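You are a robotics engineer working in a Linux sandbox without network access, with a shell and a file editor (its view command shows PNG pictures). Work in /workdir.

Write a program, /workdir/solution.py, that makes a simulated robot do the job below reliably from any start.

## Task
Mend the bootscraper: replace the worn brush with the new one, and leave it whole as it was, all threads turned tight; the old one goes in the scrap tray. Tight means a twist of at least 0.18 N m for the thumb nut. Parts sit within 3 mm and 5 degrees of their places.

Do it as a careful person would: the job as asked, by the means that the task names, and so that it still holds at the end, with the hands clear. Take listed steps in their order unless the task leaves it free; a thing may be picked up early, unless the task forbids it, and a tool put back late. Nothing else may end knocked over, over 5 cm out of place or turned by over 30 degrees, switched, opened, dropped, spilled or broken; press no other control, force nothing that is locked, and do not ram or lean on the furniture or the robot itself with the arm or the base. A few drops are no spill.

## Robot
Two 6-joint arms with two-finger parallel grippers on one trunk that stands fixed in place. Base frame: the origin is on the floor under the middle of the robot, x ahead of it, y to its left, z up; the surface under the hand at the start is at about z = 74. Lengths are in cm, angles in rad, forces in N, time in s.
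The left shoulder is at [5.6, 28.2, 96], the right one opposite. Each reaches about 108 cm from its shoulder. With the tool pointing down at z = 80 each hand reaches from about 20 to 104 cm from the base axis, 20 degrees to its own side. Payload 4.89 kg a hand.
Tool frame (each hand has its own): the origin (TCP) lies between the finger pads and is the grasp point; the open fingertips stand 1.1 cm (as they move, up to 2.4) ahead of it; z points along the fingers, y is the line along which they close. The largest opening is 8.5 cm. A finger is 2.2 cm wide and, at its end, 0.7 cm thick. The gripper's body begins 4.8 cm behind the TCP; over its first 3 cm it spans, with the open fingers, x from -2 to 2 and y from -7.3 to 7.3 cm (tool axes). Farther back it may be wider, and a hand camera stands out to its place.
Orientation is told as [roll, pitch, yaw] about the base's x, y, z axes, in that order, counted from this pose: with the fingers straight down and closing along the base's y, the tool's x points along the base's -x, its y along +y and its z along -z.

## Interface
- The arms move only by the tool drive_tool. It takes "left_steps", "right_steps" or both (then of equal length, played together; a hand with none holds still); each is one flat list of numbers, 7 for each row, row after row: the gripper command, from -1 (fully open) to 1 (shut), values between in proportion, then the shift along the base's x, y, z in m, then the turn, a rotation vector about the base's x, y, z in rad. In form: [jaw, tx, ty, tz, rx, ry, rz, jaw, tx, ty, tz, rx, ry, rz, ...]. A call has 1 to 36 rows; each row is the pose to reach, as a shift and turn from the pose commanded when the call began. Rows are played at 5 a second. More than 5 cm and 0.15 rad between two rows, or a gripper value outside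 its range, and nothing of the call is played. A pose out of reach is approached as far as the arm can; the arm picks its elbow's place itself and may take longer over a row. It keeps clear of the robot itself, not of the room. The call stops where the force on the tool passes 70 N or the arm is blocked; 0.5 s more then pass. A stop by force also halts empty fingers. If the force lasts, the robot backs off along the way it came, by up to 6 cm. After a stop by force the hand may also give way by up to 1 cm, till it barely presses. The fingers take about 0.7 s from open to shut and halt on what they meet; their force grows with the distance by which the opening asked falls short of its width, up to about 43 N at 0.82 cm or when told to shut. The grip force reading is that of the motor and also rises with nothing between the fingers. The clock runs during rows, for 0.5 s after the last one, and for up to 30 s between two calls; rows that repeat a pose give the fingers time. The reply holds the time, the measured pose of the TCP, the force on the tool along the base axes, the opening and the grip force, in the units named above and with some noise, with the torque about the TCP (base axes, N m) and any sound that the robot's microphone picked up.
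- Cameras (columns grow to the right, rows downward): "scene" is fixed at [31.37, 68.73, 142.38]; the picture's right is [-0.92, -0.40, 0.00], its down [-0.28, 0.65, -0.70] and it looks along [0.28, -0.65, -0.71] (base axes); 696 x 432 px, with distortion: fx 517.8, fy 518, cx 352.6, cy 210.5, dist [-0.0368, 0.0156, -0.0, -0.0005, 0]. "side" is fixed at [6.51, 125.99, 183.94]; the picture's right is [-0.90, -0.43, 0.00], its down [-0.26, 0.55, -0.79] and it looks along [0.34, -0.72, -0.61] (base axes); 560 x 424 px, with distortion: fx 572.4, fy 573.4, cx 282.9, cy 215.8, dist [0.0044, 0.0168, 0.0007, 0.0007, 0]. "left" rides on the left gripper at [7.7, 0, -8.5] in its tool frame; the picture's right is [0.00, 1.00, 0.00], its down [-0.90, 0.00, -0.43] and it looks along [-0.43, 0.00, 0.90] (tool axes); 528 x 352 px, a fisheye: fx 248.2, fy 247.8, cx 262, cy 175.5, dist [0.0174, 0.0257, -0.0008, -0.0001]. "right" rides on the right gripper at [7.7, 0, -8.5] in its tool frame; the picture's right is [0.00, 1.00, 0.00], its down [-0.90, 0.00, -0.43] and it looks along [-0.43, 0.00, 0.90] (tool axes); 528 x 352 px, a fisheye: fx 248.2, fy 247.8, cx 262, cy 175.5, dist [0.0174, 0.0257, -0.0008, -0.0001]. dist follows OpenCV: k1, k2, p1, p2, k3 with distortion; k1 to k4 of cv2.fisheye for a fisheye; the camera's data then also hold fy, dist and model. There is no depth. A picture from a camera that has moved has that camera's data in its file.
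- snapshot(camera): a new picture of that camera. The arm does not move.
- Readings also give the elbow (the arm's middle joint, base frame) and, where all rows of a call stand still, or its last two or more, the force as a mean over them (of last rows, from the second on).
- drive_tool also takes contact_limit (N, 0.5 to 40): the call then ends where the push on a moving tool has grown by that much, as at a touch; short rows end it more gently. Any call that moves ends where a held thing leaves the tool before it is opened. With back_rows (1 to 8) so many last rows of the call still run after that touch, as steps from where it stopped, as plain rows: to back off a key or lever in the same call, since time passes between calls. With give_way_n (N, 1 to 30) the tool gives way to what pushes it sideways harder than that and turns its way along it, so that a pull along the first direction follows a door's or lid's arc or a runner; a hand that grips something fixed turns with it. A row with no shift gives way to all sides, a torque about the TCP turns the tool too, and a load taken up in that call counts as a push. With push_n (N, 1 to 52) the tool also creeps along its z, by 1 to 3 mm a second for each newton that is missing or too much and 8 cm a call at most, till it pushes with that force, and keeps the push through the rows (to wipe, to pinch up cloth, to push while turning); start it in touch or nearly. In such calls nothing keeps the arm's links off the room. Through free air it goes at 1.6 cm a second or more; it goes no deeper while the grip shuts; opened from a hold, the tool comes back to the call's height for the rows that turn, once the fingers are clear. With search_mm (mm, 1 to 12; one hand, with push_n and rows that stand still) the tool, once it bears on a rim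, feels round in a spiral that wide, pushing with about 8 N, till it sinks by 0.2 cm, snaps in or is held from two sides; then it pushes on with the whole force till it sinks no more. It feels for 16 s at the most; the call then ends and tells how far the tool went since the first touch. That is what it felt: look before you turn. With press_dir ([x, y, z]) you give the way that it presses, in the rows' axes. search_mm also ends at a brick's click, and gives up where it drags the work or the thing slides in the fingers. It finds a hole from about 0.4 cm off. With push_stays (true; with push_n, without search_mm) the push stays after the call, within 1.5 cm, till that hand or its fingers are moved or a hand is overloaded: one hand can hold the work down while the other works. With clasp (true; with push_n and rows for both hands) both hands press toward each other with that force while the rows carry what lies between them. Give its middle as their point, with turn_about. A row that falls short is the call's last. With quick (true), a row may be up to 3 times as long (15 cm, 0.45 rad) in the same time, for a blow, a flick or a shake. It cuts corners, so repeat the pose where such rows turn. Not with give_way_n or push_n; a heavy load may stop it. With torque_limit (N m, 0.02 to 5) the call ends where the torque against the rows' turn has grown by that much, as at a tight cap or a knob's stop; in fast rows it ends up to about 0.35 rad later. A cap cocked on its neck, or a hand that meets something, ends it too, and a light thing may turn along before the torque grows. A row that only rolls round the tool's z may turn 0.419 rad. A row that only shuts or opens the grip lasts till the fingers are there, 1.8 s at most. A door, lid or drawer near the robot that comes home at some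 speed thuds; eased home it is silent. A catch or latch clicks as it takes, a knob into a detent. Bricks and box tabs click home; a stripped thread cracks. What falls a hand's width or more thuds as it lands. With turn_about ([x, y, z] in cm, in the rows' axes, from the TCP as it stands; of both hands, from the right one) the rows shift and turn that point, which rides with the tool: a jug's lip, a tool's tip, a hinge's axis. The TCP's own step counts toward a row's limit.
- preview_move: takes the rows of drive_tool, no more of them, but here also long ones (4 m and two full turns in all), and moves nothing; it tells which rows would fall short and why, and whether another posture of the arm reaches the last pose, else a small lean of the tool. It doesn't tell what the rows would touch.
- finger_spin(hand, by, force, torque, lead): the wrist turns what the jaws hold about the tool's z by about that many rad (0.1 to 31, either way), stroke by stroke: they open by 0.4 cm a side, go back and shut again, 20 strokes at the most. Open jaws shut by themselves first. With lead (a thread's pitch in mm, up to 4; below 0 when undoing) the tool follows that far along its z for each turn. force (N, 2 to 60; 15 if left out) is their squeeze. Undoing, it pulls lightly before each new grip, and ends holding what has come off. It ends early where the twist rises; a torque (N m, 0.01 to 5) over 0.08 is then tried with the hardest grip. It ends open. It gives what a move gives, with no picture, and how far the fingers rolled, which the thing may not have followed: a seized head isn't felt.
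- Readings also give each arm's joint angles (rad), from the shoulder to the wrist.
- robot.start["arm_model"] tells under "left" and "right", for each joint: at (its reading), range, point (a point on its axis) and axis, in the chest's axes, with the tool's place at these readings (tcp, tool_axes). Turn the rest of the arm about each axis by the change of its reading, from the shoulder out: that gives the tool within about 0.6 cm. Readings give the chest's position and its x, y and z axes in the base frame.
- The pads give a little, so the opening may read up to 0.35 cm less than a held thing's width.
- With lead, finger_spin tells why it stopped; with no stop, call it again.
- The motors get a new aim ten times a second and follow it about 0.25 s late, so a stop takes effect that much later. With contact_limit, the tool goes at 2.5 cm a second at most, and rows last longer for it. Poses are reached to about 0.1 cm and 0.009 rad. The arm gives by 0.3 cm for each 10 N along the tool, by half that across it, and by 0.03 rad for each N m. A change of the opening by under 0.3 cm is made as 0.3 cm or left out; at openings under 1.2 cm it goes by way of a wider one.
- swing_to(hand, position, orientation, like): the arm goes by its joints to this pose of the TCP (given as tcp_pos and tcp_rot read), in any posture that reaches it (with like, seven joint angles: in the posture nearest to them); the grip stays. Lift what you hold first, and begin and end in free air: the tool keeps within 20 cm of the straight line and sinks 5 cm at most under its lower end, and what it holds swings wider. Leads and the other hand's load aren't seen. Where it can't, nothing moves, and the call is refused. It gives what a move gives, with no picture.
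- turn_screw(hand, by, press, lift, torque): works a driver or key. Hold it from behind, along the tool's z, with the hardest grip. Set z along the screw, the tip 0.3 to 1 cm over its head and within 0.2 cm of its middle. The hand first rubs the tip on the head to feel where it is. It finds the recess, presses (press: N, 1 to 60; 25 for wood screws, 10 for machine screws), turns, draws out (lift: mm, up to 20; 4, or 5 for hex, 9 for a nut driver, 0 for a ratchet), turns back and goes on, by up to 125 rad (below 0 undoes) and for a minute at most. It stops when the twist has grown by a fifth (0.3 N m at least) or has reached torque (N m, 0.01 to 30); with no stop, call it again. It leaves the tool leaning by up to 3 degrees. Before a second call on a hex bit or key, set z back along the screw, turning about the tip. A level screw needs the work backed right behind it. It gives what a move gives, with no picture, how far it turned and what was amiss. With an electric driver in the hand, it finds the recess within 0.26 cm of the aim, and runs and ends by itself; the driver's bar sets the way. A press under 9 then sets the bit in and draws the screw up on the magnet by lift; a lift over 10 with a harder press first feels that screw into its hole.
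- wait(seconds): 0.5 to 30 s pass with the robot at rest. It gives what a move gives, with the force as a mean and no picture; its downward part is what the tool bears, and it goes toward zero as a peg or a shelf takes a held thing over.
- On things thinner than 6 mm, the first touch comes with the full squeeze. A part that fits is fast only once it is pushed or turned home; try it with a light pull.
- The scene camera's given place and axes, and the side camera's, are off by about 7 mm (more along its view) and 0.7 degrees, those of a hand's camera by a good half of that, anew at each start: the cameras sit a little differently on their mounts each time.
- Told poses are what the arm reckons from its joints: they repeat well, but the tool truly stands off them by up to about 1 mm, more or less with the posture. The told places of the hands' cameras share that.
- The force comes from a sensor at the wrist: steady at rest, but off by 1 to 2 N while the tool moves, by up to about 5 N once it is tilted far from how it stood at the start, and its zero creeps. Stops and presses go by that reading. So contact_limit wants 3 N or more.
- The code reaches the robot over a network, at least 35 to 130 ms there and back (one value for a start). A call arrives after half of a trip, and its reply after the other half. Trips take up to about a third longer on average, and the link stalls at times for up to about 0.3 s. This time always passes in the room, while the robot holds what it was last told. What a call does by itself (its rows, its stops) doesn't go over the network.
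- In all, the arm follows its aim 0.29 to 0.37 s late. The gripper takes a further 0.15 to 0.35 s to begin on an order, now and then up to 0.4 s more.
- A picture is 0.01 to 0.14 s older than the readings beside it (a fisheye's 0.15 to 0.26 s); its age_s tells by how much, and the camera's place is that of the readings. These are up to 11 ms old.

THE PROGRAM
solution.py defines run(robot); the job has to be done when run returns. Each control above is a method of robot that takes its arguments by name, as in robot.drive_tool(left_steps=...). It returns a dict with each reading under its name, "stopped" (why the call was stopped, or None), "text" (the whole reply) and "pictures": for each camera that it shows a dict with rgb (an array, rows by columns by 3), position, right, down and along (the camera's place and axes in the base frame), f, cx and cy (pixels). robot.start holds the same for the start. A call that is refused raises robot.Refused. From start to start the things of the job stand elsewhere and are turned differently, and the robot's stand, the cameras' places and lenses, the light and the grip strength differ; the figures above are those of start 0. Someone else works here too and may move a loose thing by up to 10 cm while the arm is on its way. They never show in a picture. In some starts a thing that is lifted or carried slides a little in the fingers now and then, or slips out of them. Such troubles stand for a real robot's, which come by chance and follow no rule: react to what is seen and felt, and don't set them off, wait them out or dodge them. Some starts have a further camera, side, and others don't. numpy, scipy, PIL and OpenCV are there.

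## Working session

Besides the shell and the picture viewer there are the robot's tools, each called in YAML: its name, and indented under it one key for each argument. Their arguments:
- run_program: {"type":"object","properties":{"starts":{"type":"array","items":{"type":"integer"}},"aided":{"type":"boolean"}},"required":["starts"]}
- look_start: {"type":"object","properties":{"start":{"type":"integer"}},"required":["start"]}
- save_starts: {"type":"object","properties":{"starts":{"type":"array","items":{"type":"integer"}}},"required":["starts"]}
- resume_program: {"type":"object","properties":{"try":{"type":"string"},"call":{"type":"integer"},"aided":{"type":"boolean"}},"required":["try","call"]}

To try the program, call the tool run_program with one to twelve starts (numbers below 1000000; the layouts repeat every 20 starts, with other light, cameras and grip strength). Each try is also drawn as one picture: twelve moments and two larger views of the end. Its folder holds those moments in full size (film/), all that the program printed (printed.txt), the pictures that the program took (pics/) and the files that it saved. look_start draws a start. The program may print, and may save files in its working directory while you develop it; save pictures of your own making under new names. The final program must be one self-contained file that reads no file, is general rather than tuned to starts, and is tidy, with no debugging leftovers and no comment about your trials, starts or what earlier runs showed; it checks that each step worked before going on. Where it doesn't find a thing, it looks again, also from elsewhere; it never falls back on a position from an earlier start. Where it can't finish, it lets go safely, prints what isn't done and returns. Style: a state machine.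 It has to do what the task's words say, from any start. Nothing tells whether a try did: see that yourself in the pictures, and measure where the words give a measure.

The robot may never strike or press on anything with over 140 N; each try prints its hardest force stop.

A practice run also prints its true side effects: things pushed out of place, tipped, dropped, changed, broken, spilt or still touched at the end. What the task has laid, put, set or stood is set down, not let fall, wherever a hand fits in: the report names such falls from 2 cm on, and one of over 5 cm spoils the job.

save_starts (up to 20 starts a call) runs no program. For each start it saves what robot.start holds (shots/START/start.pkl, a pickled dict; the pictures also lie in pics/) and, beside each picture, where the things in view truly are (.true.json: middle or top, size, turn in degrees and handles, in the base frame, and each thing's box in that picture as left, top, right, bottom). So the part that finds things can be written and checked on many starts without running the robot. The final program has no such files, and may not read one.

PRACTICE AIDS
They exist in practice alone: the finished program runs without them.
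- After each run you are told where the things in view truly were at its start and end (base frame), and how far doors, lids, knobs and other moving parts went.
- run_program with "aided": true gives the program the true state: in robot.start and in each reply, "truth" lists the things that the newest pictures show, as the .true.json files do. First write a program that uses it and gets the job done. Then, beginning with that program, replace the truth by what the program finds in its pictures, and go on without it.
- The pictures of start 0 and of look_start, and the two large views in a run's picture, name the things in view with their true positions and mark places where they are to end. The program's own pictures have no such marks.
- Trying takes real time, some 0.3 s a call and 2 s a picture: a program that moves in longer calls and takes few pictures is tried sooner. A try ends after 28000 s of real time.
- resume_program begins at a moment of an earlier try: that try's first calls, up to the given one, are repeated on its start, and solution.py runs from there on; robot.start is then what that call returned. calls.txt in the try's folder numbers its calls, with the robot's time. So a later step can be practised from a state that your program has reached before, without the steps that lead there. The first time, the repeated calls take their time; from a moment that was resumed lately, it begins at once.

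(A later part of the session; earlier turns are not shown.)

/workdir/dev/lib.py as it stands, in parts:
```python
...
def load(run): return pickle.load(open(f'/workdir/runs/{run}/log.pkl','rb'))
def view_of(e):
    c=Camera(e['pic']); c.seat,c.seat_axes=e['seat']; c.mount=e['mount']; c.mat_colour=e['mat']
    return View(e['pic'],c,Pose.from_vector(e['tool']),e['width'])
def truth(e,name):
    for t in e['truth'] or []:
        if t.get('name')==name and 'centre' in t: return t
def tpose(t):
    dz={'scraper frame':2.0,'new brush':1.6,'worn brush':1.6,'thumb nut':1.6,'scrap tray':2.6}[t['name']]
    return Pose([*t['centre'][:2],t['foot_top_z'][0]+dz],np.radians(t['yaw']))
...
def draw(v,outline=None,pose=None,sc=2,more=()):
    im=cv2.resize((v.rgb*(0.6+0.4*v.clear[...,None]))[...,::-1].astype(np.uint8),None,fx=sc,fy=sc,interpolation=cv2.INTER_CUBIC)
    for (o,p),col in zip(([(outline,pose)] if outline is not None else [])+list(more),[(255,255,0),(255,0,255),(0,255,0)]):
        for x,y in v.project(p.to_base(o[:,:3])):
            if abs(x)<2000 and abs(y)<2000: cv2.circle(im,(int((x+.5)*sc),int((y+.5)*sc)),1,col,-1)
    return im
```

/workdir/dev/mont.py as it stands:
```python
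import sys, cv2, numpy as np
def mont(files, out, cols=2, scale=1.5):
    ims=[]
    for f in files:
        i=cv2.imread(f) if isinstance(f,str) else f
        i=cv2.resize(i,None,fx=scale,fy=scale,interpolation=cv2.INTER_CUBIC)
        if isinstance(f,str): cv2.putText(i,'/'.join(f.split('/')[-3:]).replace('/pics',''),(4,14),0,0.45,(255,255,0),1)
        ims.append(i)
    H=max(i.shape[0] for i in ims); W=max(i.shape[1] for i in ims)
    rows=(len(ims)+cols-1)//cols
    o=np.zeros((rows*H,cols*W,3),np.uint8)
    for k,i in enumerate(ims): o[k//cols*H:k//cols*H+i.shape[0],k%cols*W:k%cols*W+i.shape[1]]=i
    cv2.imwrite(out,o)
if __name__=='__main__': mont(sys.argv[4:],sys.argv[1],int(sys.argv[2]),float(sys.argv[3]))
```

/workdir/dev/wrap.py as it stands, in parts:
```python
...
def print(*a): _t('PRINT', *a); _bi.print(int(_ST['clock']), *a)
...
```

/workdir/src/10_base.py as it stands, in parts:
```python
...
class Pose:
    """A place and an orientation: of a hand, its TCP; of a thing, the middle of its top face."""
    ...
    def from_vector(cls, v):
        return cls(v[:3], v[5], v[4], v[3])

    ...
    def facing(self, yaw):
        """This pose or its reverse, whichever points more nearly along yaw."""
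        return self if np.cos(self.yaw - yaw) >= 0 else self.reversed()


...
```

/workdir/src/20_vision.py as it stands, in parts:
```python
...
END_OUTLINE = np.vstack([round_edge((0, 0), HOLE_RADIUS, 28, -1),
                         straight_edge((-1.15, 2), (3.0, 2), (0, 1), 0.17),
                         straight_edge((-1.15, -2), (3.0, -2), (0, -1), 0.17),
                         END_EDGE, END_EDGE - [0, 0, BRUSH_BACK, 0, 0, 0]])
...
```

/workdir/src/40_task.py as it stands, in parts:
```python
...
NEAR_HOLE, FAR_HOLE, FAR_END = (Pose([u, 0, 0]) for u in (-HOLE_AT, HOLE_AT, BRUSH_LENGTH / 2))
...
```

```bash
cd /workdir && for s in 5 9 11; do echo "== $s"; awk '/>> tighten_nut/{f=1} f' runs/013_start$s/trace.txt | grep -v TRUTH | grep -v search | cut -c1-210 | head -48; done
```

```text
== 5
 591.7 >> tighten_nut
 660.5  #228 finge r 0 by25.0 le1.25 fo20 to0.35 [83.64, -17.78, 80.93] [0.003, 0.007, -2.522] F [0.3, 1.0, 0.3] M [-0.16, 0.01, -0.02] w 3.89 0.1  {'fingers rolled': 19.897, 'strokes': 7}
 726.2  #229 finge r 0 by25.0 le1.25 fo20 to0.35 [83.65, -17.79, 80.72] [0.003, 0.005, -2.51] F [-0.1, 0.0, -0.1] M [-0.02, -0.05, -0.01] w 3.89 0.1  {'fingers rolled': 15.708, 'strokes': 6}
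 752.9  #230 finge r 0 by25.0 le1.25 fo20 to0.35 [83.64, -17.8, 80.66] [0.007, -0.007, -0.832] F [-0.4, 0.1, -0.1] M [-0.03, -0.08, -0.02] w 3.92 0.0 the twist at the wrist rose to the torque asked for {'finger
 754.3  #231 drive r 3  [83.63, -17.8, 80.66] [0.007, -0.007, -0.832] F [-0.2, 0.0, -0.1] M [-0.01, -0.06, -0.02] w 4.21 0.1  
 754.3 >> check_nut
 754.3 > straddle_nut
 755.9  #232 drive r 4  [83.7, -17.79, 89.53] [0.007, -0.007, -0.832] F [-0.2, 0.3, -1.0] M [-0.06, -0.06, -0.03] w 4.21 0.0  
 761.1  #233 drive r 22  [83.67, -17.77, 89.53] [0.004, -0.002, 1.663] F [-0.7, 0.4, -0.5] M [-0.07, -0.14, -0.03] w 4.21 0.1  
 764.3  #234 drive r 7 co6 [83.67, -17.74, 83.82] [0.004, -0.002, 1.663] F [-0.3, 0.2, -0.1] M [-0.04, -0.08, -0.01] w 4.21 0.1  
 765.4   look 60 right [83.67 -17.74 83.84 | 0.2 -0.1 95.28]
 765.4     best NUT_OUTLINE 0.93 n1 [83.63 -17.56 79.42 | -0.0 -0.4 95.06] moved [0.23 0.02 -0.38 | -0.0 -0.4 0.00]
 769.0  #237 drive r 13 co5 [83.69, -17.56, 80.46] [0.004, -0.002, 1.663] F [-0.3, 0.3, 0.7] M [-0.07, -0.07, -0.01] w 4.21 0.1  
 769.0 > try_twist right
 772.1  #239 drive r 3  [83.66, -17.57, 80.61] [0.002, -0.002, 1.663] F [-1.0, 0.1, 3.0] M [-0.06, 0.08, -0.03] w 2.66 36.3  
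 773.5  #240 drive r 3  [83.66, -17.56, 80.61] [0.0, -0.001, 1.662] F [-1.6, 0.0, 4.7] M [-0.08, 0.07, 0.15] w 2.66 37.2  
 774.9  #241 drive r 3  [83.66, -17.56, 80.6] [-0.002, 0.0, 1.653] F [-2.0, -0.1, 4.7] M [-0.06, -0.11, 0.21] w 2.66 36.6  
 776.3  #242 drive r 3  [83.66, -17.56, 80.6] [-0.002, 0.0, 1.641] F [-1.7, -0.3, 4.5] M [-0.07, 0.03, 0.2] w 2.66 36.9  
 777.7  #243 drive r 3  [83.66, -17.56, 80.6] [-0.002, 0.0, 1.63] F [-1.2, -0.1, 4.2] M [-0.06, 0.03, 0.25] w 2.66 36.4  
 779.1  #244 drive r 3  [83.66, -17.56, 80.6] [-0.002, 0.0, 1.627] F [-0.7, 0.0, 4.1] M [-0.08, 0.21, 0.17] w 2.66 36.5  
 780.5  #245 drive r 3  [83.67, -17.57, 80.6] [-0.002, 0.0, 1.615] F [-1.7, -0.4, 4.1] M [-0.01, -0.19, 0.18] w 2.66 36.6  
 781.8  #246 drive r 3  [83.67, -17.57, 80.6] [-0.002, 0.0, 1.602] F [-1.2, 0.0, 4.7] M [-0.11, 0.2, 0.19] w 2.66 37.1  
 783.2  #247 drive r 3  [83.67, -17.58, 80.6] [-0.001, 0.0, 1.597] F [-1.2, 0.1, 3.3] M [-0.04, -0.21, 0.11] w 2.66 36.8  
 785.0  #248 drive r 3  [83.67, -17.56, 80.4] [-0.002, 0.0, 1.588] F [-0.2, 0.2, -0.1] M [-0.05, -0.07, -0.01] w 4.25 0.1  
 785.0 PRINT check_nut: the nut still turns
 785.0 >> look_at_nut_to_fit
 785.0 > find right nut
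 786.8  #249 drive r 5  [83.59, -17.59, 89.53] [-0.002, 0.0, 1.588] F [-0.2, 0.1, -0.8] M [-0.03, -0.07, -0.03] w 4.25 0.0  
 789.0  #250 drive r 4  [83.91, -21.54, 98.99] [-0.005, 0.0, 1.655] F [0.0, 0.0, -0.5] M [-0.01, -0.02, -0.03] w 8.53 0.1  
 790.2   look 61 right [83.92 -21.54 98.99 | -0.3 0.0 94.82]
 790.2     best NUT_OUTLINE 1.00 n1 [83.70 -17.81 79.80 | -0.0 0.0 80.73] moved [0.17 -0.05 -0.00 | -0.0 0.0 -14.33]
 790.2     fit BOARD_OUTLINE 1.00 [82.66 -6.49 76.60 | 0.0 0.0 -84.75] moved [0.16 -0.01 -0.00 | 0.0 0.0 0.19] 
 790.2 > straddle_nut
 792.7  #253 drive r 4  [83.71, -17.88, 89.47] [0.002, 0.001, 1.66] F [-0.4, -0.1, 0.2] M [-0.01, -0.1, -0.01] w 4.21 0.0  
 796.0  #254 drive r 7 co6 [83.73, -17.87, 83.79] [0.002, 0.001, 1.66] F [-0.2, 0.0, 0.2] M [-0.01, -0.05, -0.01] w 4.21 0.1  
 797.1   look 62 right [83.74 -17.87 83.81 | 0.1 0.1 95.11]
 797.1     best NUT_OUTLINE 0.98 n1 [83.65 -17.61 79.45 | -0.0 -0.6 80.73] moved [0.19 0.08 -0.35 | -0.0 -0.6 0.00]
 800.6  #257 drive r 13 co5 [83.63, -17.62, 80.45] [0.002, 0.001, 1.66] F [0.3, 0.2, 0.1] M [-0.05, 0.0, -0.01] w 4.21 0.1  
 800.6 >> tighten_nut
 814.6  #258 finge r 0 by25.0 le1.25 fo20 to0.35 [83.7, -17.57, 80.62] [-0.002, 0.0, 1.285] F [-0.2, -0.1, -0.3] M [-0.02, -0.06, -0.01] w 4.0 0.1 the twist at the wrist rose to the torque asked for {'fingers r
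 816.2  #259 drive r 3  [83.7, -17.57, 80.62] [-0.002, 0.0, 1.285] F [-0.3, -0.4, -0.4] M [0.03, -0.08, -0.01] w 4.32 0.1  
 816.2 >> check_nut
 816.2 > straddle_nut
 817.7  #260 drive r 4  [83.69, -17.6, 89.52] [-0.002, 0.0, 1.285] F [-0.4, 0.1, -0.8] M [-0.04, -0.08, -0.04] w 4.32 0.1  
 819.5  #261 drive r 5  [83.67, -17.79, 89.55] [-0.002, 0.0, 1.66] F [-0.7, 0.1, -0.6] M [-0.03, -0.13, -0.03] w 4.32 0.1  
 822.8  #262 drive r 7 co6 [83.68, -17.79, 83.83] [-0.002, 0.0, 1.66] F [-0.2, -0.1, -0.2] M [0.0, -0.06, -0.01] w 4.32 0.0  
 823.9   look 63 right [83.69 -17.79 83.85 | -0.1 0.0 95.11]
 823.9     best NUT_OUTLINE 1.00 n1 [83.63 -17.61 79.46 | -0.2 -0.1 95.06] moved [0.18 0.03 -0.34 | -0.2 -0.1 0.00]
== 9
 797.3 >> tighten_nut
 866.4  #285 finge r 0 by25.0 le1.25 fo20 to0.35 [72.89, -14.57, 81.22] [0.004, 0.002, -2.456] F [0.8, 0.6, 0.8] M [-0.1, 0.11, 0.0] w 3.91 0.1  {'fingers rolled': 19.722, 'strokes': 7}
 931.3  #286 finge r 0 by25.0 le1.25 fo20 to0.35 [72.94, -14.54, 81.03] [0.004, -0.012, -2.445] F [0.8, 0.3, 0.4] M [-0.06, 0.11, 0.01] w 3.91 0.1  {'fingers rolled': 15.708, 'strokes': 6}
 959.7  #287 finge r 0 by25.0 le1.25 fo20 to0.35 [72.86, -14.53, 80.99] [0.0, -0.014, -1.416] F [0.9, 0.3, 0.9] M [-0.06, 0.14, 0.02] w 3.97 0.1 the twist at the wrist rose to the torque asked for {'fingers rol
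 961.1  #288 drive r 3  [72.86, -14.53, 80.99] [0.0, -0.014, -1.416] F [1.1, -0.1, 0.9] M [0.01, 0.17, 0.01] w 4.25 0.0  
 961.1 >> check_nut
 961.1 > straddle_nut
 962.7  #289 drive r 4  [72.87, -14.57, 89.53] [0.0, -0.014, -1.416] F [1.1, 0.3, 0.0] M [-0.06, 0.15, -0.01] w 4.25 0.1  
 966.0  #290 drive r 13  [72.83, -14.6, 89.49] [0.002, -0.009, 0.129] F [0.9, 0.2, 1.5] M [-0.04, 0.13, 0.01] w 4.25 0.1  
 969.4  #291 drive r 13  [72.85, -14.58, 89.49] [-0.005, 0.002, 1.55] F [0.7, 0.5, 0.4] M [-0.11, 0.11, 0.01] w 4.25 0.1  
 972.7  #292 drive r 7 co6 [72.91, -14.6, 83.81] [-0.005, 0.002, 1.548] F [1.1, 0.6, 1.8] M [-0.1, 0.15, 0.01] w 4.25 0.0  
 973.8   look 73 right [72.91 -14.60 83.81 | -0.3 0.1 88.69]
 973.8     best NUT_OUTLINE 0.98 n1 [72.86 -14.48 79.57 | 0.1 -0.3 88.43] moved [0.12 0.01 -0.23 | 0.1 -0.3 0.00]
 977.3  #295 drive r 13 co5 [72.85, -14.49, 80.51] [-0.005, 0.002, 1.55] F [0.8, 0.1, 1.7] M [-0.03, 0.12, 0.02] w 4.25 0.1  
 977.3 > try_twist right
 980.4  #297 drive r 3  [72.86, -14.52, 80.59] [-0.002, -0.001, 1.55] F [2.1, -0.2, 1.7] M [0.01, -0.01, 0.02] w 2.67 39.4  
 981.8  #298 drive r 3  [72.86, -14.52, 80.59] [-0.002, -0.002, 1.545] F [0.6, -0.2, 2.6] M [-0.02, 0.27, 0.28] w 2.67 38.6  
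 983.2  #299 drive r 3  [72.86, -14.52, 80.59] [-0.002, -0.002, 1.532] F [2.0, 0.3, 1.2] M [0.0, 0.07, 0.21] w 2.67 38.8  
 984.6  #300 drive r 3  [72.86, -14.52, 80.58] [-0.002, -0.002, 1.526] F [2.1, 0.3, 1.4] M [-0.06, 0.36, 0.23] w 2.67 38.6  
 986.0  #301 drive r 3  [72.86, -14.51, 80.58] [0.0, -0.002, 1.513] F [1.2, 0.4, 1.4] M [-0.06, -0.01, 0.17] w 2.67 38.6  
 987.4  #302 drive r 3  [72.86, -14.52, 80.58] [0.0, -0.002, 1.506] F [1.5, 0.2, 2.0] M [-0.08, 0.48, 0.12] w 2.67 38.8  
 988.8  #303 drive r 3  [72.87, -14.51, 80.57] [0.0, -0.002, 1.494] F [1.6, 0.4, 1.1] M [-0.03, 0.02, 0.15] w 2.67 38.7  
 990.1  #304 drive r 3  [72.87, -14.51, 80.57] [0.0, -0.002, 1.487] F [1.8, 0.3, 1.7] M [-0.08, 0.47, 0.12] w 2.67 39.1  
 991.5  #305 drive r 3  [72.87, -14.51, 80.57] [0.0, -0.002, 1.482] F [1.8, 0.2, 1.2] M [-0.05, 0.09, 0.21] w 2.67 38.9  
 993.5  #306 drive r 3  [72.87, -14.51, 80.57] [0.0, -0.002, 1.473] F [1.5, 0.0, 1.3] M [-0.03, 0.24, 0.03] w 4.25 0.1  
 993.5 PRINT check_nut: the nut still turns
 993.5 >> look_at_nut_to_fit
 993.5 > find right nut
 995.1  #307 drive r 4  [72.87, -14.47, 89.53] [0.0, -0.002, 1.471] F [0.9, 0.2, 0.2] M [-0.05, 0.13, -0.01] w 4.25 0.0  
 996.7  #308 drive r 4  [72.72, -18.46, 99.0] [0.002, 0.002, 1.539] F [0.8, 1.3, 0.1] M [-0.2, 0.12, 0.0] w 8.53 0.0  
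 997.8   look 74 right [72.73 -18.46 99.00 | 0.1 0.1 88.18]
 997.8     best NUT_OUTLINE 1.00 n1 [72.85 -14.63 79.80 | -0.0 0.0 99.33] moved [0.09 0.00 -0.00 | -0.0 0.0 10.89]
 997.8     fit BOARD_OUTLINE 0.99 [73.19 -3.24 76.60 | 0.0 -0.0 -91.56] moved [0.14 0.01 -0.00 | 0.0 0.0 0.00] 
 997.8 > straddle_nut
 999.6  #311 drive r 4  [72.82, -14.62, 89.52] [0.004, 0.002, 1.539] F [1.3, 0.2, 1.3] M [-0.05, 0.19, 0.02] w 4.25 0.0  
1002.9  #312 drive r 7 co6 [72.81, -14.65, 83.81] [0.004, 0.002, 1.539] F [0.9, 0.0, 1.4] M [-0.02, 0.13, 0.03] w 4.25 0.0  
1004.0   look 75 right [72.81 -14.66 83.81 | 0.2 0.1 88.18]
1004.0     best NUT_OUTLINE 1.00 n1 [72.81 -14.50 79.62 | -0.0 -0.1 99.33] moved [0.14 0.01 -0.18 | -0.0 -0.1 0.00]
1007.3  #315 drive r 12 co5 [72.83, -14.51, 80.6] [0.0, -0.002, 1.544] F [1.2, 0.5, 1.5] M [-0.1, 0.17, 0.03] w 4.25 0.0  
1007.3 >> tighten_nut
1021.8  #316 finge r 0 by25.0 le1.25 fo20 to0.35 [72.88, -14.5, 80.6] [0.0, 0.0, 1.203] F [1.4, 0.4, 1.4] M [-0.08, 0.2, 0.02] w 4.0 0.1 the twist at the wrist rose to the torque asked for {'fingers rolled': 0.
1023.2  #317 drive r 3  [72.88, -14.5, 80.6] [0.0, 0.0, 1.203] F [1.5, 0.5, 1.2] M [-0.1, 0.21, 0.02] w 4.31 0.0  
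1023.2 >> check_nut
1023.2 > straddle_nut
1024.8  #318 drive r 4  [72.88, -14.51, 89.51] [0.0, -0.002, 1.203] F [1.2, 0.1, 0.7] M [-0.03, 0.17, 0.0] w 4.31 0.1  
1026.4  #319 drive r 4  [72.82, -14.61, 89.5] [0.0, -0.002, 1.539] F [1.0, 1.0, 0.5] M [-0.15, 0.15, 0.0] w 4.31 0.1  
1029.7  #320 drive r 7 co6 [72.85, -14.65, 83.8] [0.0, -0.002, 1.539] F [0.8, 0.6, 1.6] M [-0.1, 0.12, 0.0] w 4.31 0.1  
1030.8   look 76 right [72.85 -14.65 83.80 | 0.0 -0.1 88.18]
== 11
 575.3 >> tighten_nut
 642.6  #251 finge r 0 by25.0 le1.25 fo20 to0.35 [67.1, -21.01, 81.02] [0.002, -0.012, -2.52] F [1.2, 0.1, -0.4] M [0.0, 0.14, 0.01] w 4.03 0.0  {'fingers rolled': 19.897, 'strokes': 7}
 706.8  #252 finge r 0 by25.0 le1.25 fo20 to0.35 [67.16, -21.0, 80.69] [-0.012, -0.002, -2.518] F [1.9, 0.6, -0.3] M [-0.09, 0.25, 0.0] w 4.03 0.1  {'fingers rolled': 15.708, 'strokes': 6}
 769.3  #253 finge r 0 by25.0 le1.25 fo20 to0.35 [67.09, -21.04, 80.59] [0.002, 0.005, -1.056] F [0.6, 0.4, -0.5] M [-0.1, 0.05, 0.0] w 3.99 0.1 the twist at the wrist rose to the torque asked for {'fingers rol
 770.7  #254 drive r 3  [67.09, -21.04, 80.59] [0.002, 0.005, -1.056] F [0.8, 0.5, -0.3] M [-0.1, 0.08, -0.01] w 4.3 0.0  
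 770.7 >> check_nut
 770.7 > straddle_nut
 772.3  #255 drive r 4  [67.06, -21.03, 89.54] [0.002, 0.005, -1.056] F [1.3, 0.7, -0.9] M [-0.1, 0.15, 0.0] w 4.3 0.1  
 775.5  #256 drive r 12  [67.05, -21.02, 89.53] [0.002, 0.005, 0.358] F [1.8, 0.1, -1.0] M [-0.03, 0.21, -0.02] w 4.3 0.0  
 778.7  #257 drive r 12  [67.04, -21.02, 89.53] [0.003, 0.001, 1.66] F [1.7, 1.2, -0.1] M [-0.18, 0.2, -0.01] w 4.3 0.1  
 782.0  #258 drive r 7 co6 [67.07, -21.02, 83.77] [0.003, 0.001, 1.66] F [1.4, 0.7, 1.1] M [-0.13, 0.15, -0.02] w 4.3 0.0  
 783.1   look 69 right [67.07 -21.02 83.78 | 0.1 0.1 95.11]
 783.1     best NUT_OUTLINE 0.97 n1 [67.06 -20.90 79.64 | 0.1 -0.1 95.01] moved [0.10 -0.00 -0.16 | 0.1 -0.1 0.00]
 786.5  #261 drive r 12 co5 [67.09, -20.88, 80.6] [0.002, 0.001, 1.66] F [1.4, -0.2, 0.0] M [0.02, 0.19, 0.0] w 4.3 0.1  
 786.5 > try_twist right
 789.4  #263 drive r 3  [67.08, -20.88, 80.6] [0.002, 0.0, 1.658] F [0.6, -0.4, 0.3] M [0.01, 0.33, -0.03] w 2.59 38.2  
 790.8  #264 drive r 3  [67.08, -20.88, 80.6] [0.002, 0.0, 1.653] F [0.4, -0.2, 1.4] M [-0.01, 0.3, 0.11] w 2.59 37.8  
 792.1  #265 drive r 3  [67.08, -20.88, 80.6] [0.002, 0.0, 1.647] F [1.2, -0.1, 0.0] M [0.03, 0.02, 0.18] w 2.59 38.7  
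 793.5  #266 drive r 3  [67.08, -20.87, 80.6] [0.0, 0.0, 1.634] F [3.2, 0.6, 0.4] M [-0.06, 0.3, 0.24] w 2.59 37.6  
 794.9  #267 drive r 3  [67.08, -20.87, 80.59] [0.0, 0.0, 1.628] F [0.4, -0.3, 1.0] M [-0.01, 0.17, 0.18] w 2.59 37.8  
 796.3  #268 drive r 3  [67.08, -20.87, 80.59] [0.0, 0.0, 1.618] F [0.6, 0.3, 1.3] M [-0.07, 0.28, 0.26] w 2.59 37.4  
 797.7  #269 drive r 3  [67.08, -20.87, 80.59] [0.0, 0.0, 1.613] F [1.1, 0.5, 1.0] M [-0.12, 0.44, 0.21] w 2.59 37.5  
 799.1  #270 drive r 3  [67.08, -20.86, 80.59] [0.0, 0.0, 1.602] F [1.6, 0.3, 0.1] M [-0.03, -0.03, 0.21] w 2.59 37.9  
 800.5  #271 drive r 3  [67.08, -20.86, 80.58] [0.0, 0.0, 1.592] F [2.6, 0.4, -0.1] M [-0.05, 0.22, 0.3] w 2.59 38.2  
 802.5  #272 drive r 3  [67.08, -20.86, 80.58] [0.0, 0.0, 1.583] F [1.5, -0.3, 0.4] M [0.03, 0.19, 0.01] w 4.2 0.1  
 802.5 PRINT check_nut: the nut still turns
 802.5 >> look_at_nut_to_fit
 802.5 > find right nut
 804.1  #273 drive r 4  [67.02, -20.84, 89.51] [0.0, 0.0, 1.583] F [0.9, 1.4, 0.0] M [-0.23, 0.09, -0.01] w 4.2 0.0  
 805.7  #274 drive r 4  [67.36, -24.91, 99.04] [-0.004, 0.0, 1.653] F [1.2, 1.1, -0.1] M [-0.15, 0.15, -0.01] w 8.5 0.1  
 806.8   look 70 right [67.36 -24.89 99.02 | -0.2 0.0 94.71]
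 806.8     best NUT_OUTLINE 1.00 n1 [67.14 -21.05 79.80 | -0.0 0.0 83.94] moved [0.09 -0.03 -0.00 | -0.0 0.0 -11.07]
 806.8     fit BOARD_OUTLINE 0.95 [66.15 -9.63 76.60 | -0.0 -0.0 -84.91] moved [0.09 0.09 -0.00 | 0.0 0.0 0.09] 
 806.8 > straddle_nut
 808.6  #277 drive r 4  [67.15, -21.0, 89.52] [0.0, 0.0, 1.654] F [-0.2, 0.5, 0.2] M [-0.1, -0.06, 0.0] w 4.2 0.0  
 811.9  #278 drive r 7 co6 [67.11, -21.09, 83.8] [-0.002, 0.0, 1.654] F [0.8, 0.7, 0.6] M [-0.1, 0.09, 0.02] w 4.2 0.0  
 813.0   look 71 right [67.11 -21.09 83.80 | -0.1 0.0 94.77]
 813.0     best NUT_OUTLINE 0.93 n1 [67.05 -20.92 79.66 | -0.2 -0.2 83.94] moved [0.12 0.10 -0.14 | -0.2 -0.2 0.00]
 816.4  #281 drive r 12 co5 [67.05, -20.88, 80.67] [-0.002, 0.0, 1.654] F [0.9, 1.3, 0.5] M [-0.22, 0.06, -0.02] w 4.2 0.0  
 816.4 >> tighten_nut
 829.3  #282 finge r 0 by25.0 le1.25 fo20 to0.35 [67.06, -20.86, 80.66] [0.0, 0.0, 1.569] F [2.2, 0.7, -0.2] M [-0.12, 0.27, 0.02] w 3.92 0.1 the twist at the wrist rose to the torque asked for {'fingers rolled
 830.7  #283 drive r 3  [67.06, -20.86, 80.67] [0.0, 0.0, 1.571] F [2.2, 0.8, -0.1] M [-0.14, 0.28, 0.02] w 4.2 0.0  
 830.7 >> check_nut
 830.7 > straddle_nut
 832.3  #284 drive r 4  [67.05, -20.87, 89.53] [0.0, 0.0, 1.569] F [0.8, 1.6, -0.6] M [-0.24, 0.08, -0.02] w 4.2 0.1  
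 833.5  #285 drive r 2  [67.07, -21.0, 89.54] [0.0, 0.0, 1.66] F [1.7, 0.6, -0.8] M [-0.11, 0.23, 0.01] w 4.2 0.0  
 836.8  #286 drive r 7 co6 [67.06, -21.0, 83.81] [0.0, 0.0, 1.66] F [1.5, -0.2, 0.3] M [0.01, 0.19, 0.01] w 4.2 0.1  
 837.9   look 72 right [67.06 -21.00 83.82 | 0.0 0.0 95.11]
```

```bash
cd /workdir && ls runs/013_start5 runs/013_start5/film; cat runs/013_start5/printed.txt; for s in 5 9 11 6 17; do echo "== $s"; awk '/>> tighten_nut/{f=1} f' runs/013_start$s/trace.txt | grep -E "TRUTH thumb|finge |PRINT" | sed -E 's/ F \[.*\] w/ w/' | cut -c1-250 ; done
```

```text
runs/013_start5:
calls.txt
film
film.png
log.pkl
pics
printed.txt
solution.py
trace.txt

runs/013_start5/film:
00_0s.png
01_19s.png
02_37s.png
03_54s.png
04_71s.png
05_214s.png
06_325s.png
07_385s.png
08_454s.png
09_537s.png
10_726s.png
11_850s.png
785 check_nut: the nut still turns
849 Done. The nut holds a twist of 0.23 N m.
== 5
 660.5  #228 finge r 0 by25.0 le1.25 fo20 to0.35 [83.64, -17.78, 80.93] [0.003, 0.007, -2.522] w 3.89 0.1  {'fingers rolled': 19.897, 'strokes': 7}
 726.2  #229 finge r 0 by25.0 le1.25 fo20 to0.35 [83.65, -17.79, 80.72] [0.003, 0.005, -2.51] w 3.89 0.1  {'fingers rolled': 15.708, 'strokes': 6}
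 752.9  #230 finge r 0 by25.0 le1.25 fo20 to0.35 [83.64, -17.8, 80.66] [0.007, -0.007, -0.832] w 3.92 0.0 the twist at the wrist rose to the torque asked for {'fingers rolled': 2.217, 'strokes': 3}
 765.4      TRUTH thumb nut [83.6, -17.8, 79.0] 62.0 0
 785.0 PRINT check_nut: the nut still turns
 814.6  #258 finge r 0 by25.0 le1.25 fo20 to0.35 [83.7, -17.57, 80.62] [-0.002, 0.0, 1.285] w 4.0 0.1 the twist at the wrist rose to the torque asked for {'fingers rolled': 0.332, 'strokes': 2}
 823.9      TRUTH thumb nut [83.6, -17.8, 79.0] 61.0 0
 849.8 PRINT Done. The nut holds a twist of 0.23 N m.
== 9
 866.4  #285 finge r 0 by25.0 le1.25 fo20 to0.35 [72.89, -14.57, 81.22] [0.004, 0.002, -2.456] w 3.91 0.1  {'fingers rolled': 19.722, 'strokes': 7}
 931.3  #286 finge r 0 by25.0 le1.25 fo20 to0.35 [72.94, -14.54, 81.03] [0.004, -0.012, -2.445] w 3.91 0.1  {'fingers rolled': 15.708, 'strokes': 6}
 959.7  #287 finge r 0 by25.0 le1.25 fo20 to0.35 [72.86, -14.53, 80.99] [0.0, -0.014, -1.416] w 3.97 0.1 the twist at the wrist rose to the torque asked for {'fingers rolled': 2.653, 'strokes': 3}
 973.8      TRUTH thumb nut [72.9, -14.6, 79.0] -32.0 0
 993.5 PRINT check_nut: the nut still turns
1021.8  #316 finge r 0 by25.0 le1.25 fo20 to0.35 [72.88, -14.5, 80.6] [0.0, 0.0, 1.203] w 4.0 0.1 the twist at the wrist rose to the torque asked for {'fingers rolled': 0.279, 'strokes': 2}
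1030.8      TRUTH thumb nut [72.8, -14.6, 79.0] -33.0 0
1050.2 PRINT check_nut: the nut still turns
1078.9  #344 finge r 0 by25.0 le1.25 fo20 to0.35 [72.84, -14.46, 80.58] [0.0, -0.002, 1.218] w 4.0 0.2 the twist at the wrist rose to the torque asked for {'fingers rolled': 0.279, 'strokes': 2}
1107.4 PRINT check_nut: the nut still turns
1111.7      TRUTH thumb nut [72.8, -14.6, 79.0] -34.0 0
1135.6  #372 finge r 0 by25.0 le1.25 fo20 to0.35 [72.83, -14.52, 80.61] [0.0, -0.001, 1.204] w 4.0 0.1 the twist at the wrist rose to the torque asked for {'fingers rolled': 0.279, 'strokes': 2}
1164.7 PRINT check_nut: the nut still turns
1169.7      TRUTH thumb nut [72.8, -14.6, 79.0] -35.0 0
1193.9  #400 finge r 0 by25.0 le1.25 fo20 to0.35 [72.82, -14.5, 80.6] [-0.001, 0.0, 1.157] w 4.0 0.0 the twist at the wrist rose to the torque asked for {'fingers rolled': 0.332, 'strokes': 2}
1228.4 PRINT Done. The nut holds a twist of 0.24 N m.
== 11
 642.6  #251 finge r 0 by25.0 le1.25 fo20 to0.35 [67.1, -21.01, 81.02] [0.002, -0.012, -2.52] w 4.03 0.0  {'fingers rolled': 19.897, 'strokes': 7}
 706.8  #252 finge r 0 by25.0 le1.25 fo20 to0.35 [67.16, -21.0, 80.69] [-0.012, -0.002, -2.518] w 4.03 0.1  {'fingers rolled': 15.708, 'strokes': 6}
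 769.3  #253 finge r 0 by25.0 le1.25 fo20 to0.35 [67.09, -21.04, 80.59] [0.002, 0.005, -1.056] w 3.99 0.1 the twist at the wrist rose to the torque asked for {'fingers rolled': 7.348, 'strokes': 7}
 783.1      TRUTH thumb nut [67.0, -21.0, 79.0] -161.0 0
 802.5 PRINT check_nut: the nut still turns
 806.8      TRUTH thumb nut [67.0, -21.0, 79.0] -162.0 0
 829.3  #282 finge r 0 by25.0 le1.25 fo20 to0.35 [67.06, -20.86, 80.66] [0.0, 0.0, 1.569] w 3.92 0.1 the twist at the wrist rose to the torque asked for {'fingers rolled': 0.0, 'strokes': 2}
 857.1 PRINT check_nut: the nut still turns
 884.6  #310 finge r 0 by25.0 le1.25 fo20 to0.35 [67.08, -20.93, 80.63] [0.0, 0.0, 1.56] w 3.92 0.0 the twist at the wrist rose to the torque asked for {'fingers rolled': 0.0, 'strokes': 2}
 919.0 PRINT Done. The nut holds a twist of 0.24 N m.
== 6
 595.7  #228 finge r 0 by25.0 le1.25 fo20 to0.35 [60.27, -18.19, 81.1] [0.007, -0.007, -2.461] w 4.05 0.1  {'fingers rolled': 19.897, 'strokes': 7}
 658.6  #229 finge r 0 by25.0 le1.25 fo20 to0.35 [60.24, -18.22, 80.76] [-0.007, -0.012, -2.47] w 4.05 0.0  {'fingers rolled': 15.708, 'strokes': 6}
 685.4  #230 finge r 0 by25.0 le1.25 fo20 to0.35 [60.27, -18.2, 80.68] [-0.002, 0.0, -1.433] w 4.05 0.0 the twist at the wrist rose to the torque asked for {'fingers rolled': 2.862, 'strokes': 3}
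 699.7      TRUTH thumb nut [60.2, -18.2, 79.0] -92.0 0
 717.5 PRINT Done. The nut holds a twist of 0.31 N m.
== 17
 626.5  #225 finge r 0 by25.0 le1.25 fo20 to0.35 [83.51, -2.25, 81.02] [-0.014, 0.0, -2.248] w 4.04 0.1  {'fingers rolled': 20.42, 'strokes': 7}
 689.4  #226 finge r 0 by25.0 le1.25 fo20 to0.35 [83.44, -2.29, 80.66] [0.005, 0.009, -2.245] w 4.04 0.1  {'fingers rolled': 15.708, 'strokes': 6}
 714.3  #227 finge r 0 by25.0 le1.25 fo20 to0.35 [83.4, -2.25, 80.66] [0.002, -0.004, -0.255] w 4.0 0.1 the twist at the wrist rose to the torque asked for {'fingers rolled': 1.833, 'strokes': 3}
 728.0      TRUTH thumb nut [83.5, -2.4, 79.0] 124.0 0
 754.6 PRINT Done. The nut holds a twist of 0.25 N m.
```

```bash
cd /workdir && cd dev && python3 -c "
from lib import *
L=load('013_start5')
e=L[-1]
for t in e['truth']: print(t)
"; tail -5 ../runs/013_start5/calls.txt | cut -c1-300
```

```text
{'name': 'scraper frame', 'centre': [82.6, -6.3, 79.8], 'size': [30.0, 18.0, 10.5], 'yaw': -85.0, 'tilt': 0, 'foot_top_z': [74.6, 85.1]}
{'name': 'new brush', 'centre': [82.6, -6.4, 78.6], 'size': [26.0, 4.0, 4.0], 'yaw': 95.0, 'tilt': 0, 'foot_top_z': [76.6, 80.6]}
{'name': 'thumb nut', 'centre': [83.6, -17.8, 79.0], 'size': [2.7, 2.7, 1.6], 'yaw': 61.0, 'tilt': 0, 'foot_top_z': [78.2, 79.8]}
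{'name': 'worn brush', 'centre': [79.5, 17.3, 77.0], 'size': [26.0, 4.0, 4.0], 'yaw': 0.0, 'tilt': 0, 'foot_top_z': [75.0, 79.0]}
{'name': 'scrap tray', 'top': [79.6, 17.4, 75.0], 'size': [28.4, 9.9], 'yaw': 0.0}
{'name': 'scraper kit board', 'centre': [79.5, -8.6, 74.3], 'size': [74.0, 31.0, 0.6], 'yaw': -90.0, 'tilt': 0, 'foot_top_z': [74.0, 74.6]}
{'name': 'scraper leaflet', 'centre': [110.0, -5.5, 87.3], 'size': [42.0, 19.3, 26.5], 'yaw': -94.0, 'tilt': 0, 'foot_top_z': [74.0, 100.5]}
{'name': 'scrap tray', 'centre': [79.6, 17.4, 75.9], 'size': [29.0, 10.5, 2.6], 'yaw': 0.0, 'tilt': 0, 'foot_top_z': [74.6, 77.2]}
274 840.3 s drive_tool
275 841.9 s drive_tool
276 843.7 s drive_tool
277 846.0 s drive_tool
278 849.8 s drive_tool
```

```bash
cd /workdir && awk '/>> scrap_worn_brush/{f=1} f' runs/013_start0/trace.txt | sed -E 's/ M \[[^]]*\]//' | cut -c1-190 | head -110
```

```text
 352.4 >> scrap_worn_brush
 352.4 > pick_brush left worn brush
 354.7  #86 drive l 6  [61.42, 13.99, 89.54] [0.002, -0.004, -1.716] F [-0.8, -1.1, 0.6] w 5.63 0.1  
 358.2  #87 drive l 8 co6 [61.45, 13.99, 83.16] [0.002, -0.002, -1.716] F [0.4, -0.9, 0.4] w 5.63 0.1  
 359.3   look 22 left [61.45 14.00 83.17 | 0.1 -0.1 -98.32]
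 359.3     best END_OUTLINE 0.95 n1 [61.87 16.64 78.21 | 0.1 -0.4 -98.35] moved [0.02 -0.01 0.00 | 0.1 -0.3 -0.07]
 362.7  #90 drive l 12 co5 [61.46, 14.0, 79.17] [0.002, -0.002, -1.716] F [-0.3, -1.1, 0.2] w 5.63 0.1  
 365.0  #91 drive l 3  [61.45, 14.0, 79.17] [0.002, -0.002, -1.716] F [-0.5, -1.3, 0.1] w 4.0 42.8  
 366.2   look 23 left [61.45 14.00 79.17 | 0.1 -0.1 -98.32]
 366.2     best END_OUTLINE 0.95 n1 [61.84 16.63 78.21 | 0.1 -1.5 -98.34] moved [0.01 0.01 -0.00 | -0.0 -1.1 -0.02]
 366.2   hold [8.83 0.00 -0.68 | -0.0 -1.4 -0.02]
 368.1  #94 drive l 5 co8 [61.45, 13.93, 80.34] [0.002, 0.002, -1.715] F [-0.2, -1.3, -1.5] w 4.0 42.3  
 369.2      TRUTH worn brush [60.2, 5.2, 79.7] -98.0 0
 369.2   look 24 left [61.45 13.93 80.33 | 0.1 0.1 -98.26]
 369.2     best END_OUTLINE 0.95 n1 [61.83 16.56 79.38 | 0.1 -0.9 -98.28] moved [0.01 -0.00 -0.00 | 0.0 0.4 -0.02]
 369.2   hold [8.84 -0.00 -0.77 | 0.0 -1.0 -0.02]
 371.2  #97 drive l 5 co8 [61.47, 13.97, 81.62] [0.002, 0.002, -1.715] F [-0.2, -1.2, -2.0] w 4.0 42.4  
 372.3      TRUTH worn brush [60.2, 5.3, 81.0] -98.0 0
 372.3   look 25 left [61.47 13.97 81.62 | 0.1 0.1 -98.26]
 372.3     best END_OUTLINE 1.00 n1 [61.86 16.61 80.71 | 0.1 -0.7 -98.29] moved [-0.00 0.01 0.04 | 0.0 0.2 -0.02]
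 372.3   hold [8.84 0.00 -0.76 | 0.0 -0.8 -0.02]
 374.3  #100 drive l 5 co8 [61.51, 13.96, 82.87] [-0.005, 0.0, -1.715] F [0.2, -1.1, -1.8] w 4.0 42.8  
 375.4      TRUTH worn brush [60.2, 5.3, 82.3] -98.0 0
 375.4   look 26 left [61.50 13.96 82.86 | -0.3 0.0 -98.26]
 375.4     best END_OUTLINE 0.96 n1 [61.88 16.59 81.91 | -0.3 -0.9 -98.27] moved [0.01 0.01 -0.03 | 0.0 -0.1 -0.02]
 375.4   hold [8.84 0.00 -0.77 | 0.0 -0.9 -0.02]
 375.4 > carry_brush left worn brush [64.07 33.93 76.60 | 0.0 0.0 -1.83]
 381.9  #103 drive l 15 co6 [63.28, 26.3, 82.82] [-0.002, 0.015, -1.716] F [-0.2, -1.4, -1.7] w 4.0 42.5  
 383.0      TRUTH worn brush [62.0, 17.6, 82.1] -98.0 1
 383.0   look 27 left [63.28 26.29 82.82 | -0.1 0.9 -98.32]
 383.0     best END_OUTLINE 0.98 n1 [63.67 28.92 81.90 | -0.1 0.2 -98.33] moved [0.01 0.01 -0.01 | 0.0 0.3 -0.01]
 383.0   hold [8.85 0.00 -0.83 | 0.0 -0.6 -0.01]
 390.0  #106 drive l 15 co6 [55.78, 36.96, 82.84] [0.0, 0.016, -1.274] F [0.5, -1.6, -1.7] w 4.0 42.4  
 391.1      TRUTH worn brush [58.4, 28.6, 82.1] -73.0 1
 391.1   look 28 left [55.79 36.95 82.83 | 0.0 0.9 -72.99]
 391.1     best END_OUTLINE 0.99 n1 [55.03 39.48 81.87 | -0.0 0.5 -73.00] moved [0.02 0.01 -0.05 | -0.0 0.2 -0.00]
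 391.1   hold [8.87 0.01 -0.93 | -0.0 -0.4 -0.00]
 395.1  #109 drive l 15 co6 [52.26, 38.04, 82.92] [-0.002, 0.011, -0.627] F [-0.1, -1.1, -1.5] w 4.0 42.8  
 396.3      TRUTH worn brush [59.4, 32.9, 82.2] -36.0 1
 396.3   look 29 left [52.25 38.04 82.93 | -0.1 0.6 -35.92]
 396.3     best END_OUTLINE 1.00 n1 [50.11 39.60 81.95 | -0.1 -0.3 -35.91] moved [-0.01 0.01 -0.00 | 0.0 -0.5 0.01]
 396.3   hold [8.86 0.01 -0.83 | 0.0 -0.9 0.01]
 400.2  #112 drive l 14 co6 [55.18, 34.25, 82.83] [-0.004, 0.012, -0.04] F [-0.4, -1.4, -0.8] w 4.0 42.7  
 401.3      TRUTH worn brush [64.0, 33.9, 82.1] -2.0 1
 401.3   look 30 left [55.21 34.17 82.84 | 0.0 0.7 -1.78]
 401.3     best END_OUTLINE 0.98 n1 [52.55 34.26 81.88 | 0.0 -0.8 -1.78] moved [-0.01 0.01 0.01 | 0.0 -0.6 -0.00]
 401.3   hold [8.85 0.01 -0.69 | 0.0 -1.5 -0.00]
 401.3     fit TRAY_OUTLINE 1.00 [63.88 33.97 77.20 | 0.0 0.0 -1.80] moved [-0.19 0.03 0.00 | 0.0 0.0 0.02] 
 401.3 > set_down left worn brush [64.07 33.93 76.60 | 0.0 0.0 -1.83] 5.6
 404.3  #115 drive l 10 co5 [55.24, 34.21, 79.56] [0.0, 0.021, -0.031] F [0.2, -0.8, -1.0] w 4.0 42.5  
 407.7  #116 drive l 13 co4 [55.25, 34.23, 78.03] [0.0, 0.017, -0.032] F [-0.8, -0.2, -0.5] w 4.0 42.2  
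 409.7  #117 drive l 13 co4 [55.3, 34.21, 77.6] [-0.002, 0.016, -0.032] F [-0.8, -1.1, 1.4] w 4.0 42.2 stopped in row 7 (left hand): TOUCH {'stopped in row 7 (left hand)': "the force on the 
 411.5  #118 drive l 3  [55.29, 34.2, 77.6] [0.002, 0.022, -0.031] F [-0.3, -1.2, 0.7] w 5.61 0.1  
 411.5 >> look_at_worn_brush
 411.5 > find left tray
 413.2  #119 drive l 5  [55.24, 34.21, 89.5] [0.002, 0.022, -0.031] F [-0.4, -1.0, 0.0] w 5.61 0.1  
 414.8  #120 drive l 4  [60.01, 34.11, 98.95] [0.0, 0.007, -0.031] F [-0.1, -1.0, -0.6] w 8.51 0.0  
 415.9      TRUTH worn brush [64.1, 34.0, 77.0] -2.0 0
 415.9   look 31 left [60.01 34.11 98.94 | 0.0 0.4 -1.78]
 415.9     search TRAY_PATTERN 0.96 [64.07 33.93 77.20 | 0.0 0.0 0.00]
 415.9     best TRAY_OUTLINE 1.00 n1 [64.07 33.95 77.20 | 0.0 0.0 -1.90] moved [0.00 0.02 0.00 | 0.0 0.0 -1.90]
 415.9 > find left worn brush
 417.3  #123 drive l 2  [60.04, 34.01, 98.94] [0.0, 0.007, -0.031] F [-0.3, -0.7, -1.0] w 8.51 0.1  
 418.4   look 32 left [60.04 34.01 98.95 | 0.0 0.4 -1.78]
 418.4     search WORN_BRUSH_PATTERN 0.99 [63.67 33.93 77.20 | 0.0 0.0 177.00]
 420.1  #126 drive l 4  [59.62, 34.17, 89.49] [0.003, 0.003, -0.051] F [0.1, -0.8, 0.2] w 8.51 0.1  
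 421.3   look 33 left [59.62 34.17 89.51 | 0.2 0.2 -2.92]
 421.3     best END_OUTLINE 0.77 n14 [52.63 34.54 78.58 | 0.1 -0.1 -1.83] moved [0.44 0.03 1.38 | 0.1 -0.1 1.17]
 423.5  #129 drive l 4  [71.59, 33.94, 89.49] [0.002, 0.004, -0.037] F [-1.0, -1.8, 0.7] w 8.51 0.1  
 424.6   look 34 left [71.58 33.92 89.53 | 0.1 0.1 -2.12]
 424.6     best END_OUTLINE 0.93 n21 [75.57 33.58 76.71 | 0.2 0.6 178.02] moved [0.04 0.23 -1.87 | 0.2 0.6 -0.15]
 424.6     fit BOARD_OUTLINE 1.00 [60.13 5.24 76.60 | -0.0 0.0 -98.29] moved [0.05 -0.07 0.00 | 0.0 0.0 0.05] 
 424.6 >> scrap_worn_brush
 424.6 > pick_brush left worn brush
 427.7  #132 drive l 6  [55.35, 34.44, 89.52] [-0.003, 0.002, -0.044] F [0.2, -0.9, -0.4] w 5.61 0.1  
 431.4  #133 drive l 8 co6 [55.42, 34.44, 83.23] [-0.003, 0.004, -0.046] F [-0.3, -0.8, 0.0] w 5.61 0.1  
 432.5   look 35 left [55.42 34.44 83.24 | -0.2 0.2 -2.64]
 432.5     best END_OUTLINE 0.58 n12 [52.17 34.58 78.28 | -0.1 4.8 -2.54] moved [-0.45 0.02 -0.34 | -0.1 0.2 -0.14]
 432.5 PRINT scrap_worn_brush: the worn brush isn't where it was
 432.5 >> look_at_worn_brush
 432.5 > find left tray
 434.9  #136 drive l 4  [55.37, 34.42, 89.55] [-0.003, 0.004, -0.044] F [-0.2, -1.3, -0.3] w 5.61 0.1  
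 436.5  #137 drive l 4  [60.02, 34.04, 99.01] [-0.002, 0.004, -0.035] F [-0.4, -1.0, -0.3] w 8.51 0.0  
 437.6   look 36 left [60.01 34.04 99.01 | -0.2 0.2 -2.01]
 437.6     search TRAY_PATTERN 0.96 [64.07 33.95 77.20 | 0.0 0.0 0.00]
 437.6     best TRAY_OUTLINE 0.99 n1 [64.03 33.94 77.20 | -0.0 0.0 -1.66] moved [-0.04 -0.01 0.00 | -0.0 0.0 -1.66]
 437.6 > find left worn brush
 439.0  #140 drive l 2  [60.14, 34.24, 99.0] [-0.004, 0.004, -0.035] F [-0.2, -1.7, 0.2] w 8.51 0.1  
 440.1   look 37 left [60.14 34.24 99.00 | -0.2 0.2 -2.01]
 440.1     search WORN_BRUSH_PATTERN 0.99 [63.70 34.06 77.20 | 0.0 0.0 177.00]
 441.9  #143 drive l 4  [59.67, 34.28, 89.49] [0.0, -0.002, -0.054] F [-0.3, -1.3, 0.2] w 8.51 0.0  
 443.0   look 38 left [59.67 34.28 89.50 | 0.0 -0.1 -3.09]
 443.0     best END_OUTLINE 0.77 n14 [52.64 34.58 78.95 | -0.0 -0.6 -1.40] moved [0.43 -0.06 1.75 | -0.0 -0.6 1.60]
 445.2  #146 drive l 4  [71.66, 34.11, 89.49] [0.002, 0.002, -0.024] F [-0.7, -1.4, 0.0] w 8.51 0.0  
 446.3   look 39 left [71.62 34.13 89.50 | 0.1 0.1 -1.38]
 446.3     best END_OUTLINE 0.84 n21 [75.46 33.63 76.90 | -0.3 0.2 178.16] moved [0.16 0.38 -2.05 | -0.3 0.2 -0.44]
 446.3     fit BOARD_OUTLINE 1.00 [60.13 5.18 76.60 | -0.0 0.0 -98.29] moved [0.10 -0.05 0.00 | 0.0 -0.0 0.05] 
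 446.3 >> scrap_worn_brush
 446.3 > pick_brush left worn brush
 449.4  #149 drive l 6  [55.3, 34.45, 89.53] [0.003, 0.0, -0.044] F [0.7, -1.3, 0.0] w 5.61 0.0  
 452.6  #150 drive l 7 co6 [55.41, 34.45, 83.61] [0.003, 0.0, -0.044] F [-0.2, -1.2, 0.1] w 5.61 0.0  
 453.8   look 40 left [55.41 34.45 83.62 | 0.2 0.0 -2.52]
 453.8     best END_OUTLINE 0.62 n12 [52.18 34.56 78.27 | 0.1 5.0 -2.34] moved [-0.36 -0.03 -0.72 | 0.1 -0.1 0.02]
 453.8 PRINT scrap_worn_brush: the worn brush isn't where it was
 453.8 >> look_at_worn_brush
 453.8 > find left tray
 456.0  #153 drive l 3  [55.35, 34.45, 89.5] [0.003, 0.0, -0.044] F [0.1, -1.6, -0.8] w 5.61 0.0  
 457.6  #154 drive l 4  [60.0, 34.05, 99.03] [0.004, 0.002, -0.035] F [-0.2, -0.8, -0.4] w 8.51 0.2  
 458.7   look 41 left [60.00 34.05 99.02 | 0.2 0.0 -2.01]
 458.7     search TRAY_PATTERN 0.96 [64.03 33.94 77.20 | 0.0 0.0 0.00]
```

```bash
cd /workdir/dev && cat u6.py mont.py | head -50; python3 -c "
from lib import *
L=load('013_start0')
ims=[]
for i in (32,33,34,35):
    e=L[i]; v=view_of(e)
    f=e.get('fits',[None])[-1]
    t=tpose(truth(e,'worn brush')).facing(v.tool.yaw)
    ims.append(draw(v,END_OUTLINE,Pose.from_vector(f[2]),more=[(END_OUTLINE,t@NEAR_HOLE)]) if f else draw(v))
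cv2.imwrite('../v/a.png',np.vstack([np.hstack(ims[:2]),np.hstack(ims[2:])]))
"
```

```text
from lib import *
def show(v,outline,pose,shade,sc=6,r=45):
    pts,px,ac,w,n=find_edges(v,v.hues(shade),v.clear,outline,pose,None,0.08)
    c=v.project(pose.origin).astype(int); x0,y0=max(c[0]-r,0),max(c[1]-r+10,0)
    im=cv2.resize(v.rgb[y0:y0+2*r,x0:x0+2*r,::-1].astype(np.uint8),None,fx=sc,fy=sc,interpolation=cv2.INTER_CUBIC)
    for x,y in v.project(pose.to_base(outline[:,:3])): cv2.circle(im,(int((x-x0+.5)*sc),int((y-y0+.5)*sc)),1,(255,255,0),-1)
    for x,y in px: cv2.circle(im,(int((x-x0+.5)*sc),int((y-y0+.5)*sc)),2,(0,0,255),-1)
    return im
if __name__=='__main__':
  ims=[]
  for run,i in (('012_start0',33),('012_start1',33),('012_start8',32),('012_start5',16),('012_start5',19),('012_start17',16)):
    e=load(run)[i]; v=view_of(e); end=(Pose.from_vector(e['frame'])@SEAT).facing(e['tool'][5])@NEAR_HOLE
    f=fit([v],END_OUTLINE,end,(1,1,2,.02,.02,.05),spans=(.15,.08,.06),shade=.2); print(f.share,end.inverse@f.pose)
    ims.append(show(v,END_OUTLINE,f.pose,.2))
  mont(ims,'/workdir/v/a.png',3,1)
import sys, cv2, numpy as np
def mont(files, out, cols=2, scale=1.5):
    ims=[]
    for f in files:
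        i=cv2.imread(f) if isinstance(f,str) else f
        i=cv2.resize(i,None,fx=scale,fy=scale,interpolation=cv2.INTER_CUBIC)
        if isinstance(f,str): cv2.putText(i,'/'.join(f.split('/')[-3:]).replace('/pics',''),(4,14),0,0.45,(255,255,0),1)
        ims.append(i)
    H=max(i.shape[0] for i in ims); W=max(i.shape[1] for i in ims)
    rows=(len(ims)+cols-1)//cols
    o=np.zeros((rows*H,cols*W,3),np.uint8)
    for k,i in enumerate(ims): o[k//cols*H:k//cols*H+i.shape[0],k%cols*W:k%cols*W+i.shape[1]]=i
    cv2.imwrite(out,o)
if __name__=='__main__': mont(sys.argv[4:],sys.argv[1],int(sys.argv[2]),float(sys.argv[3]))
```

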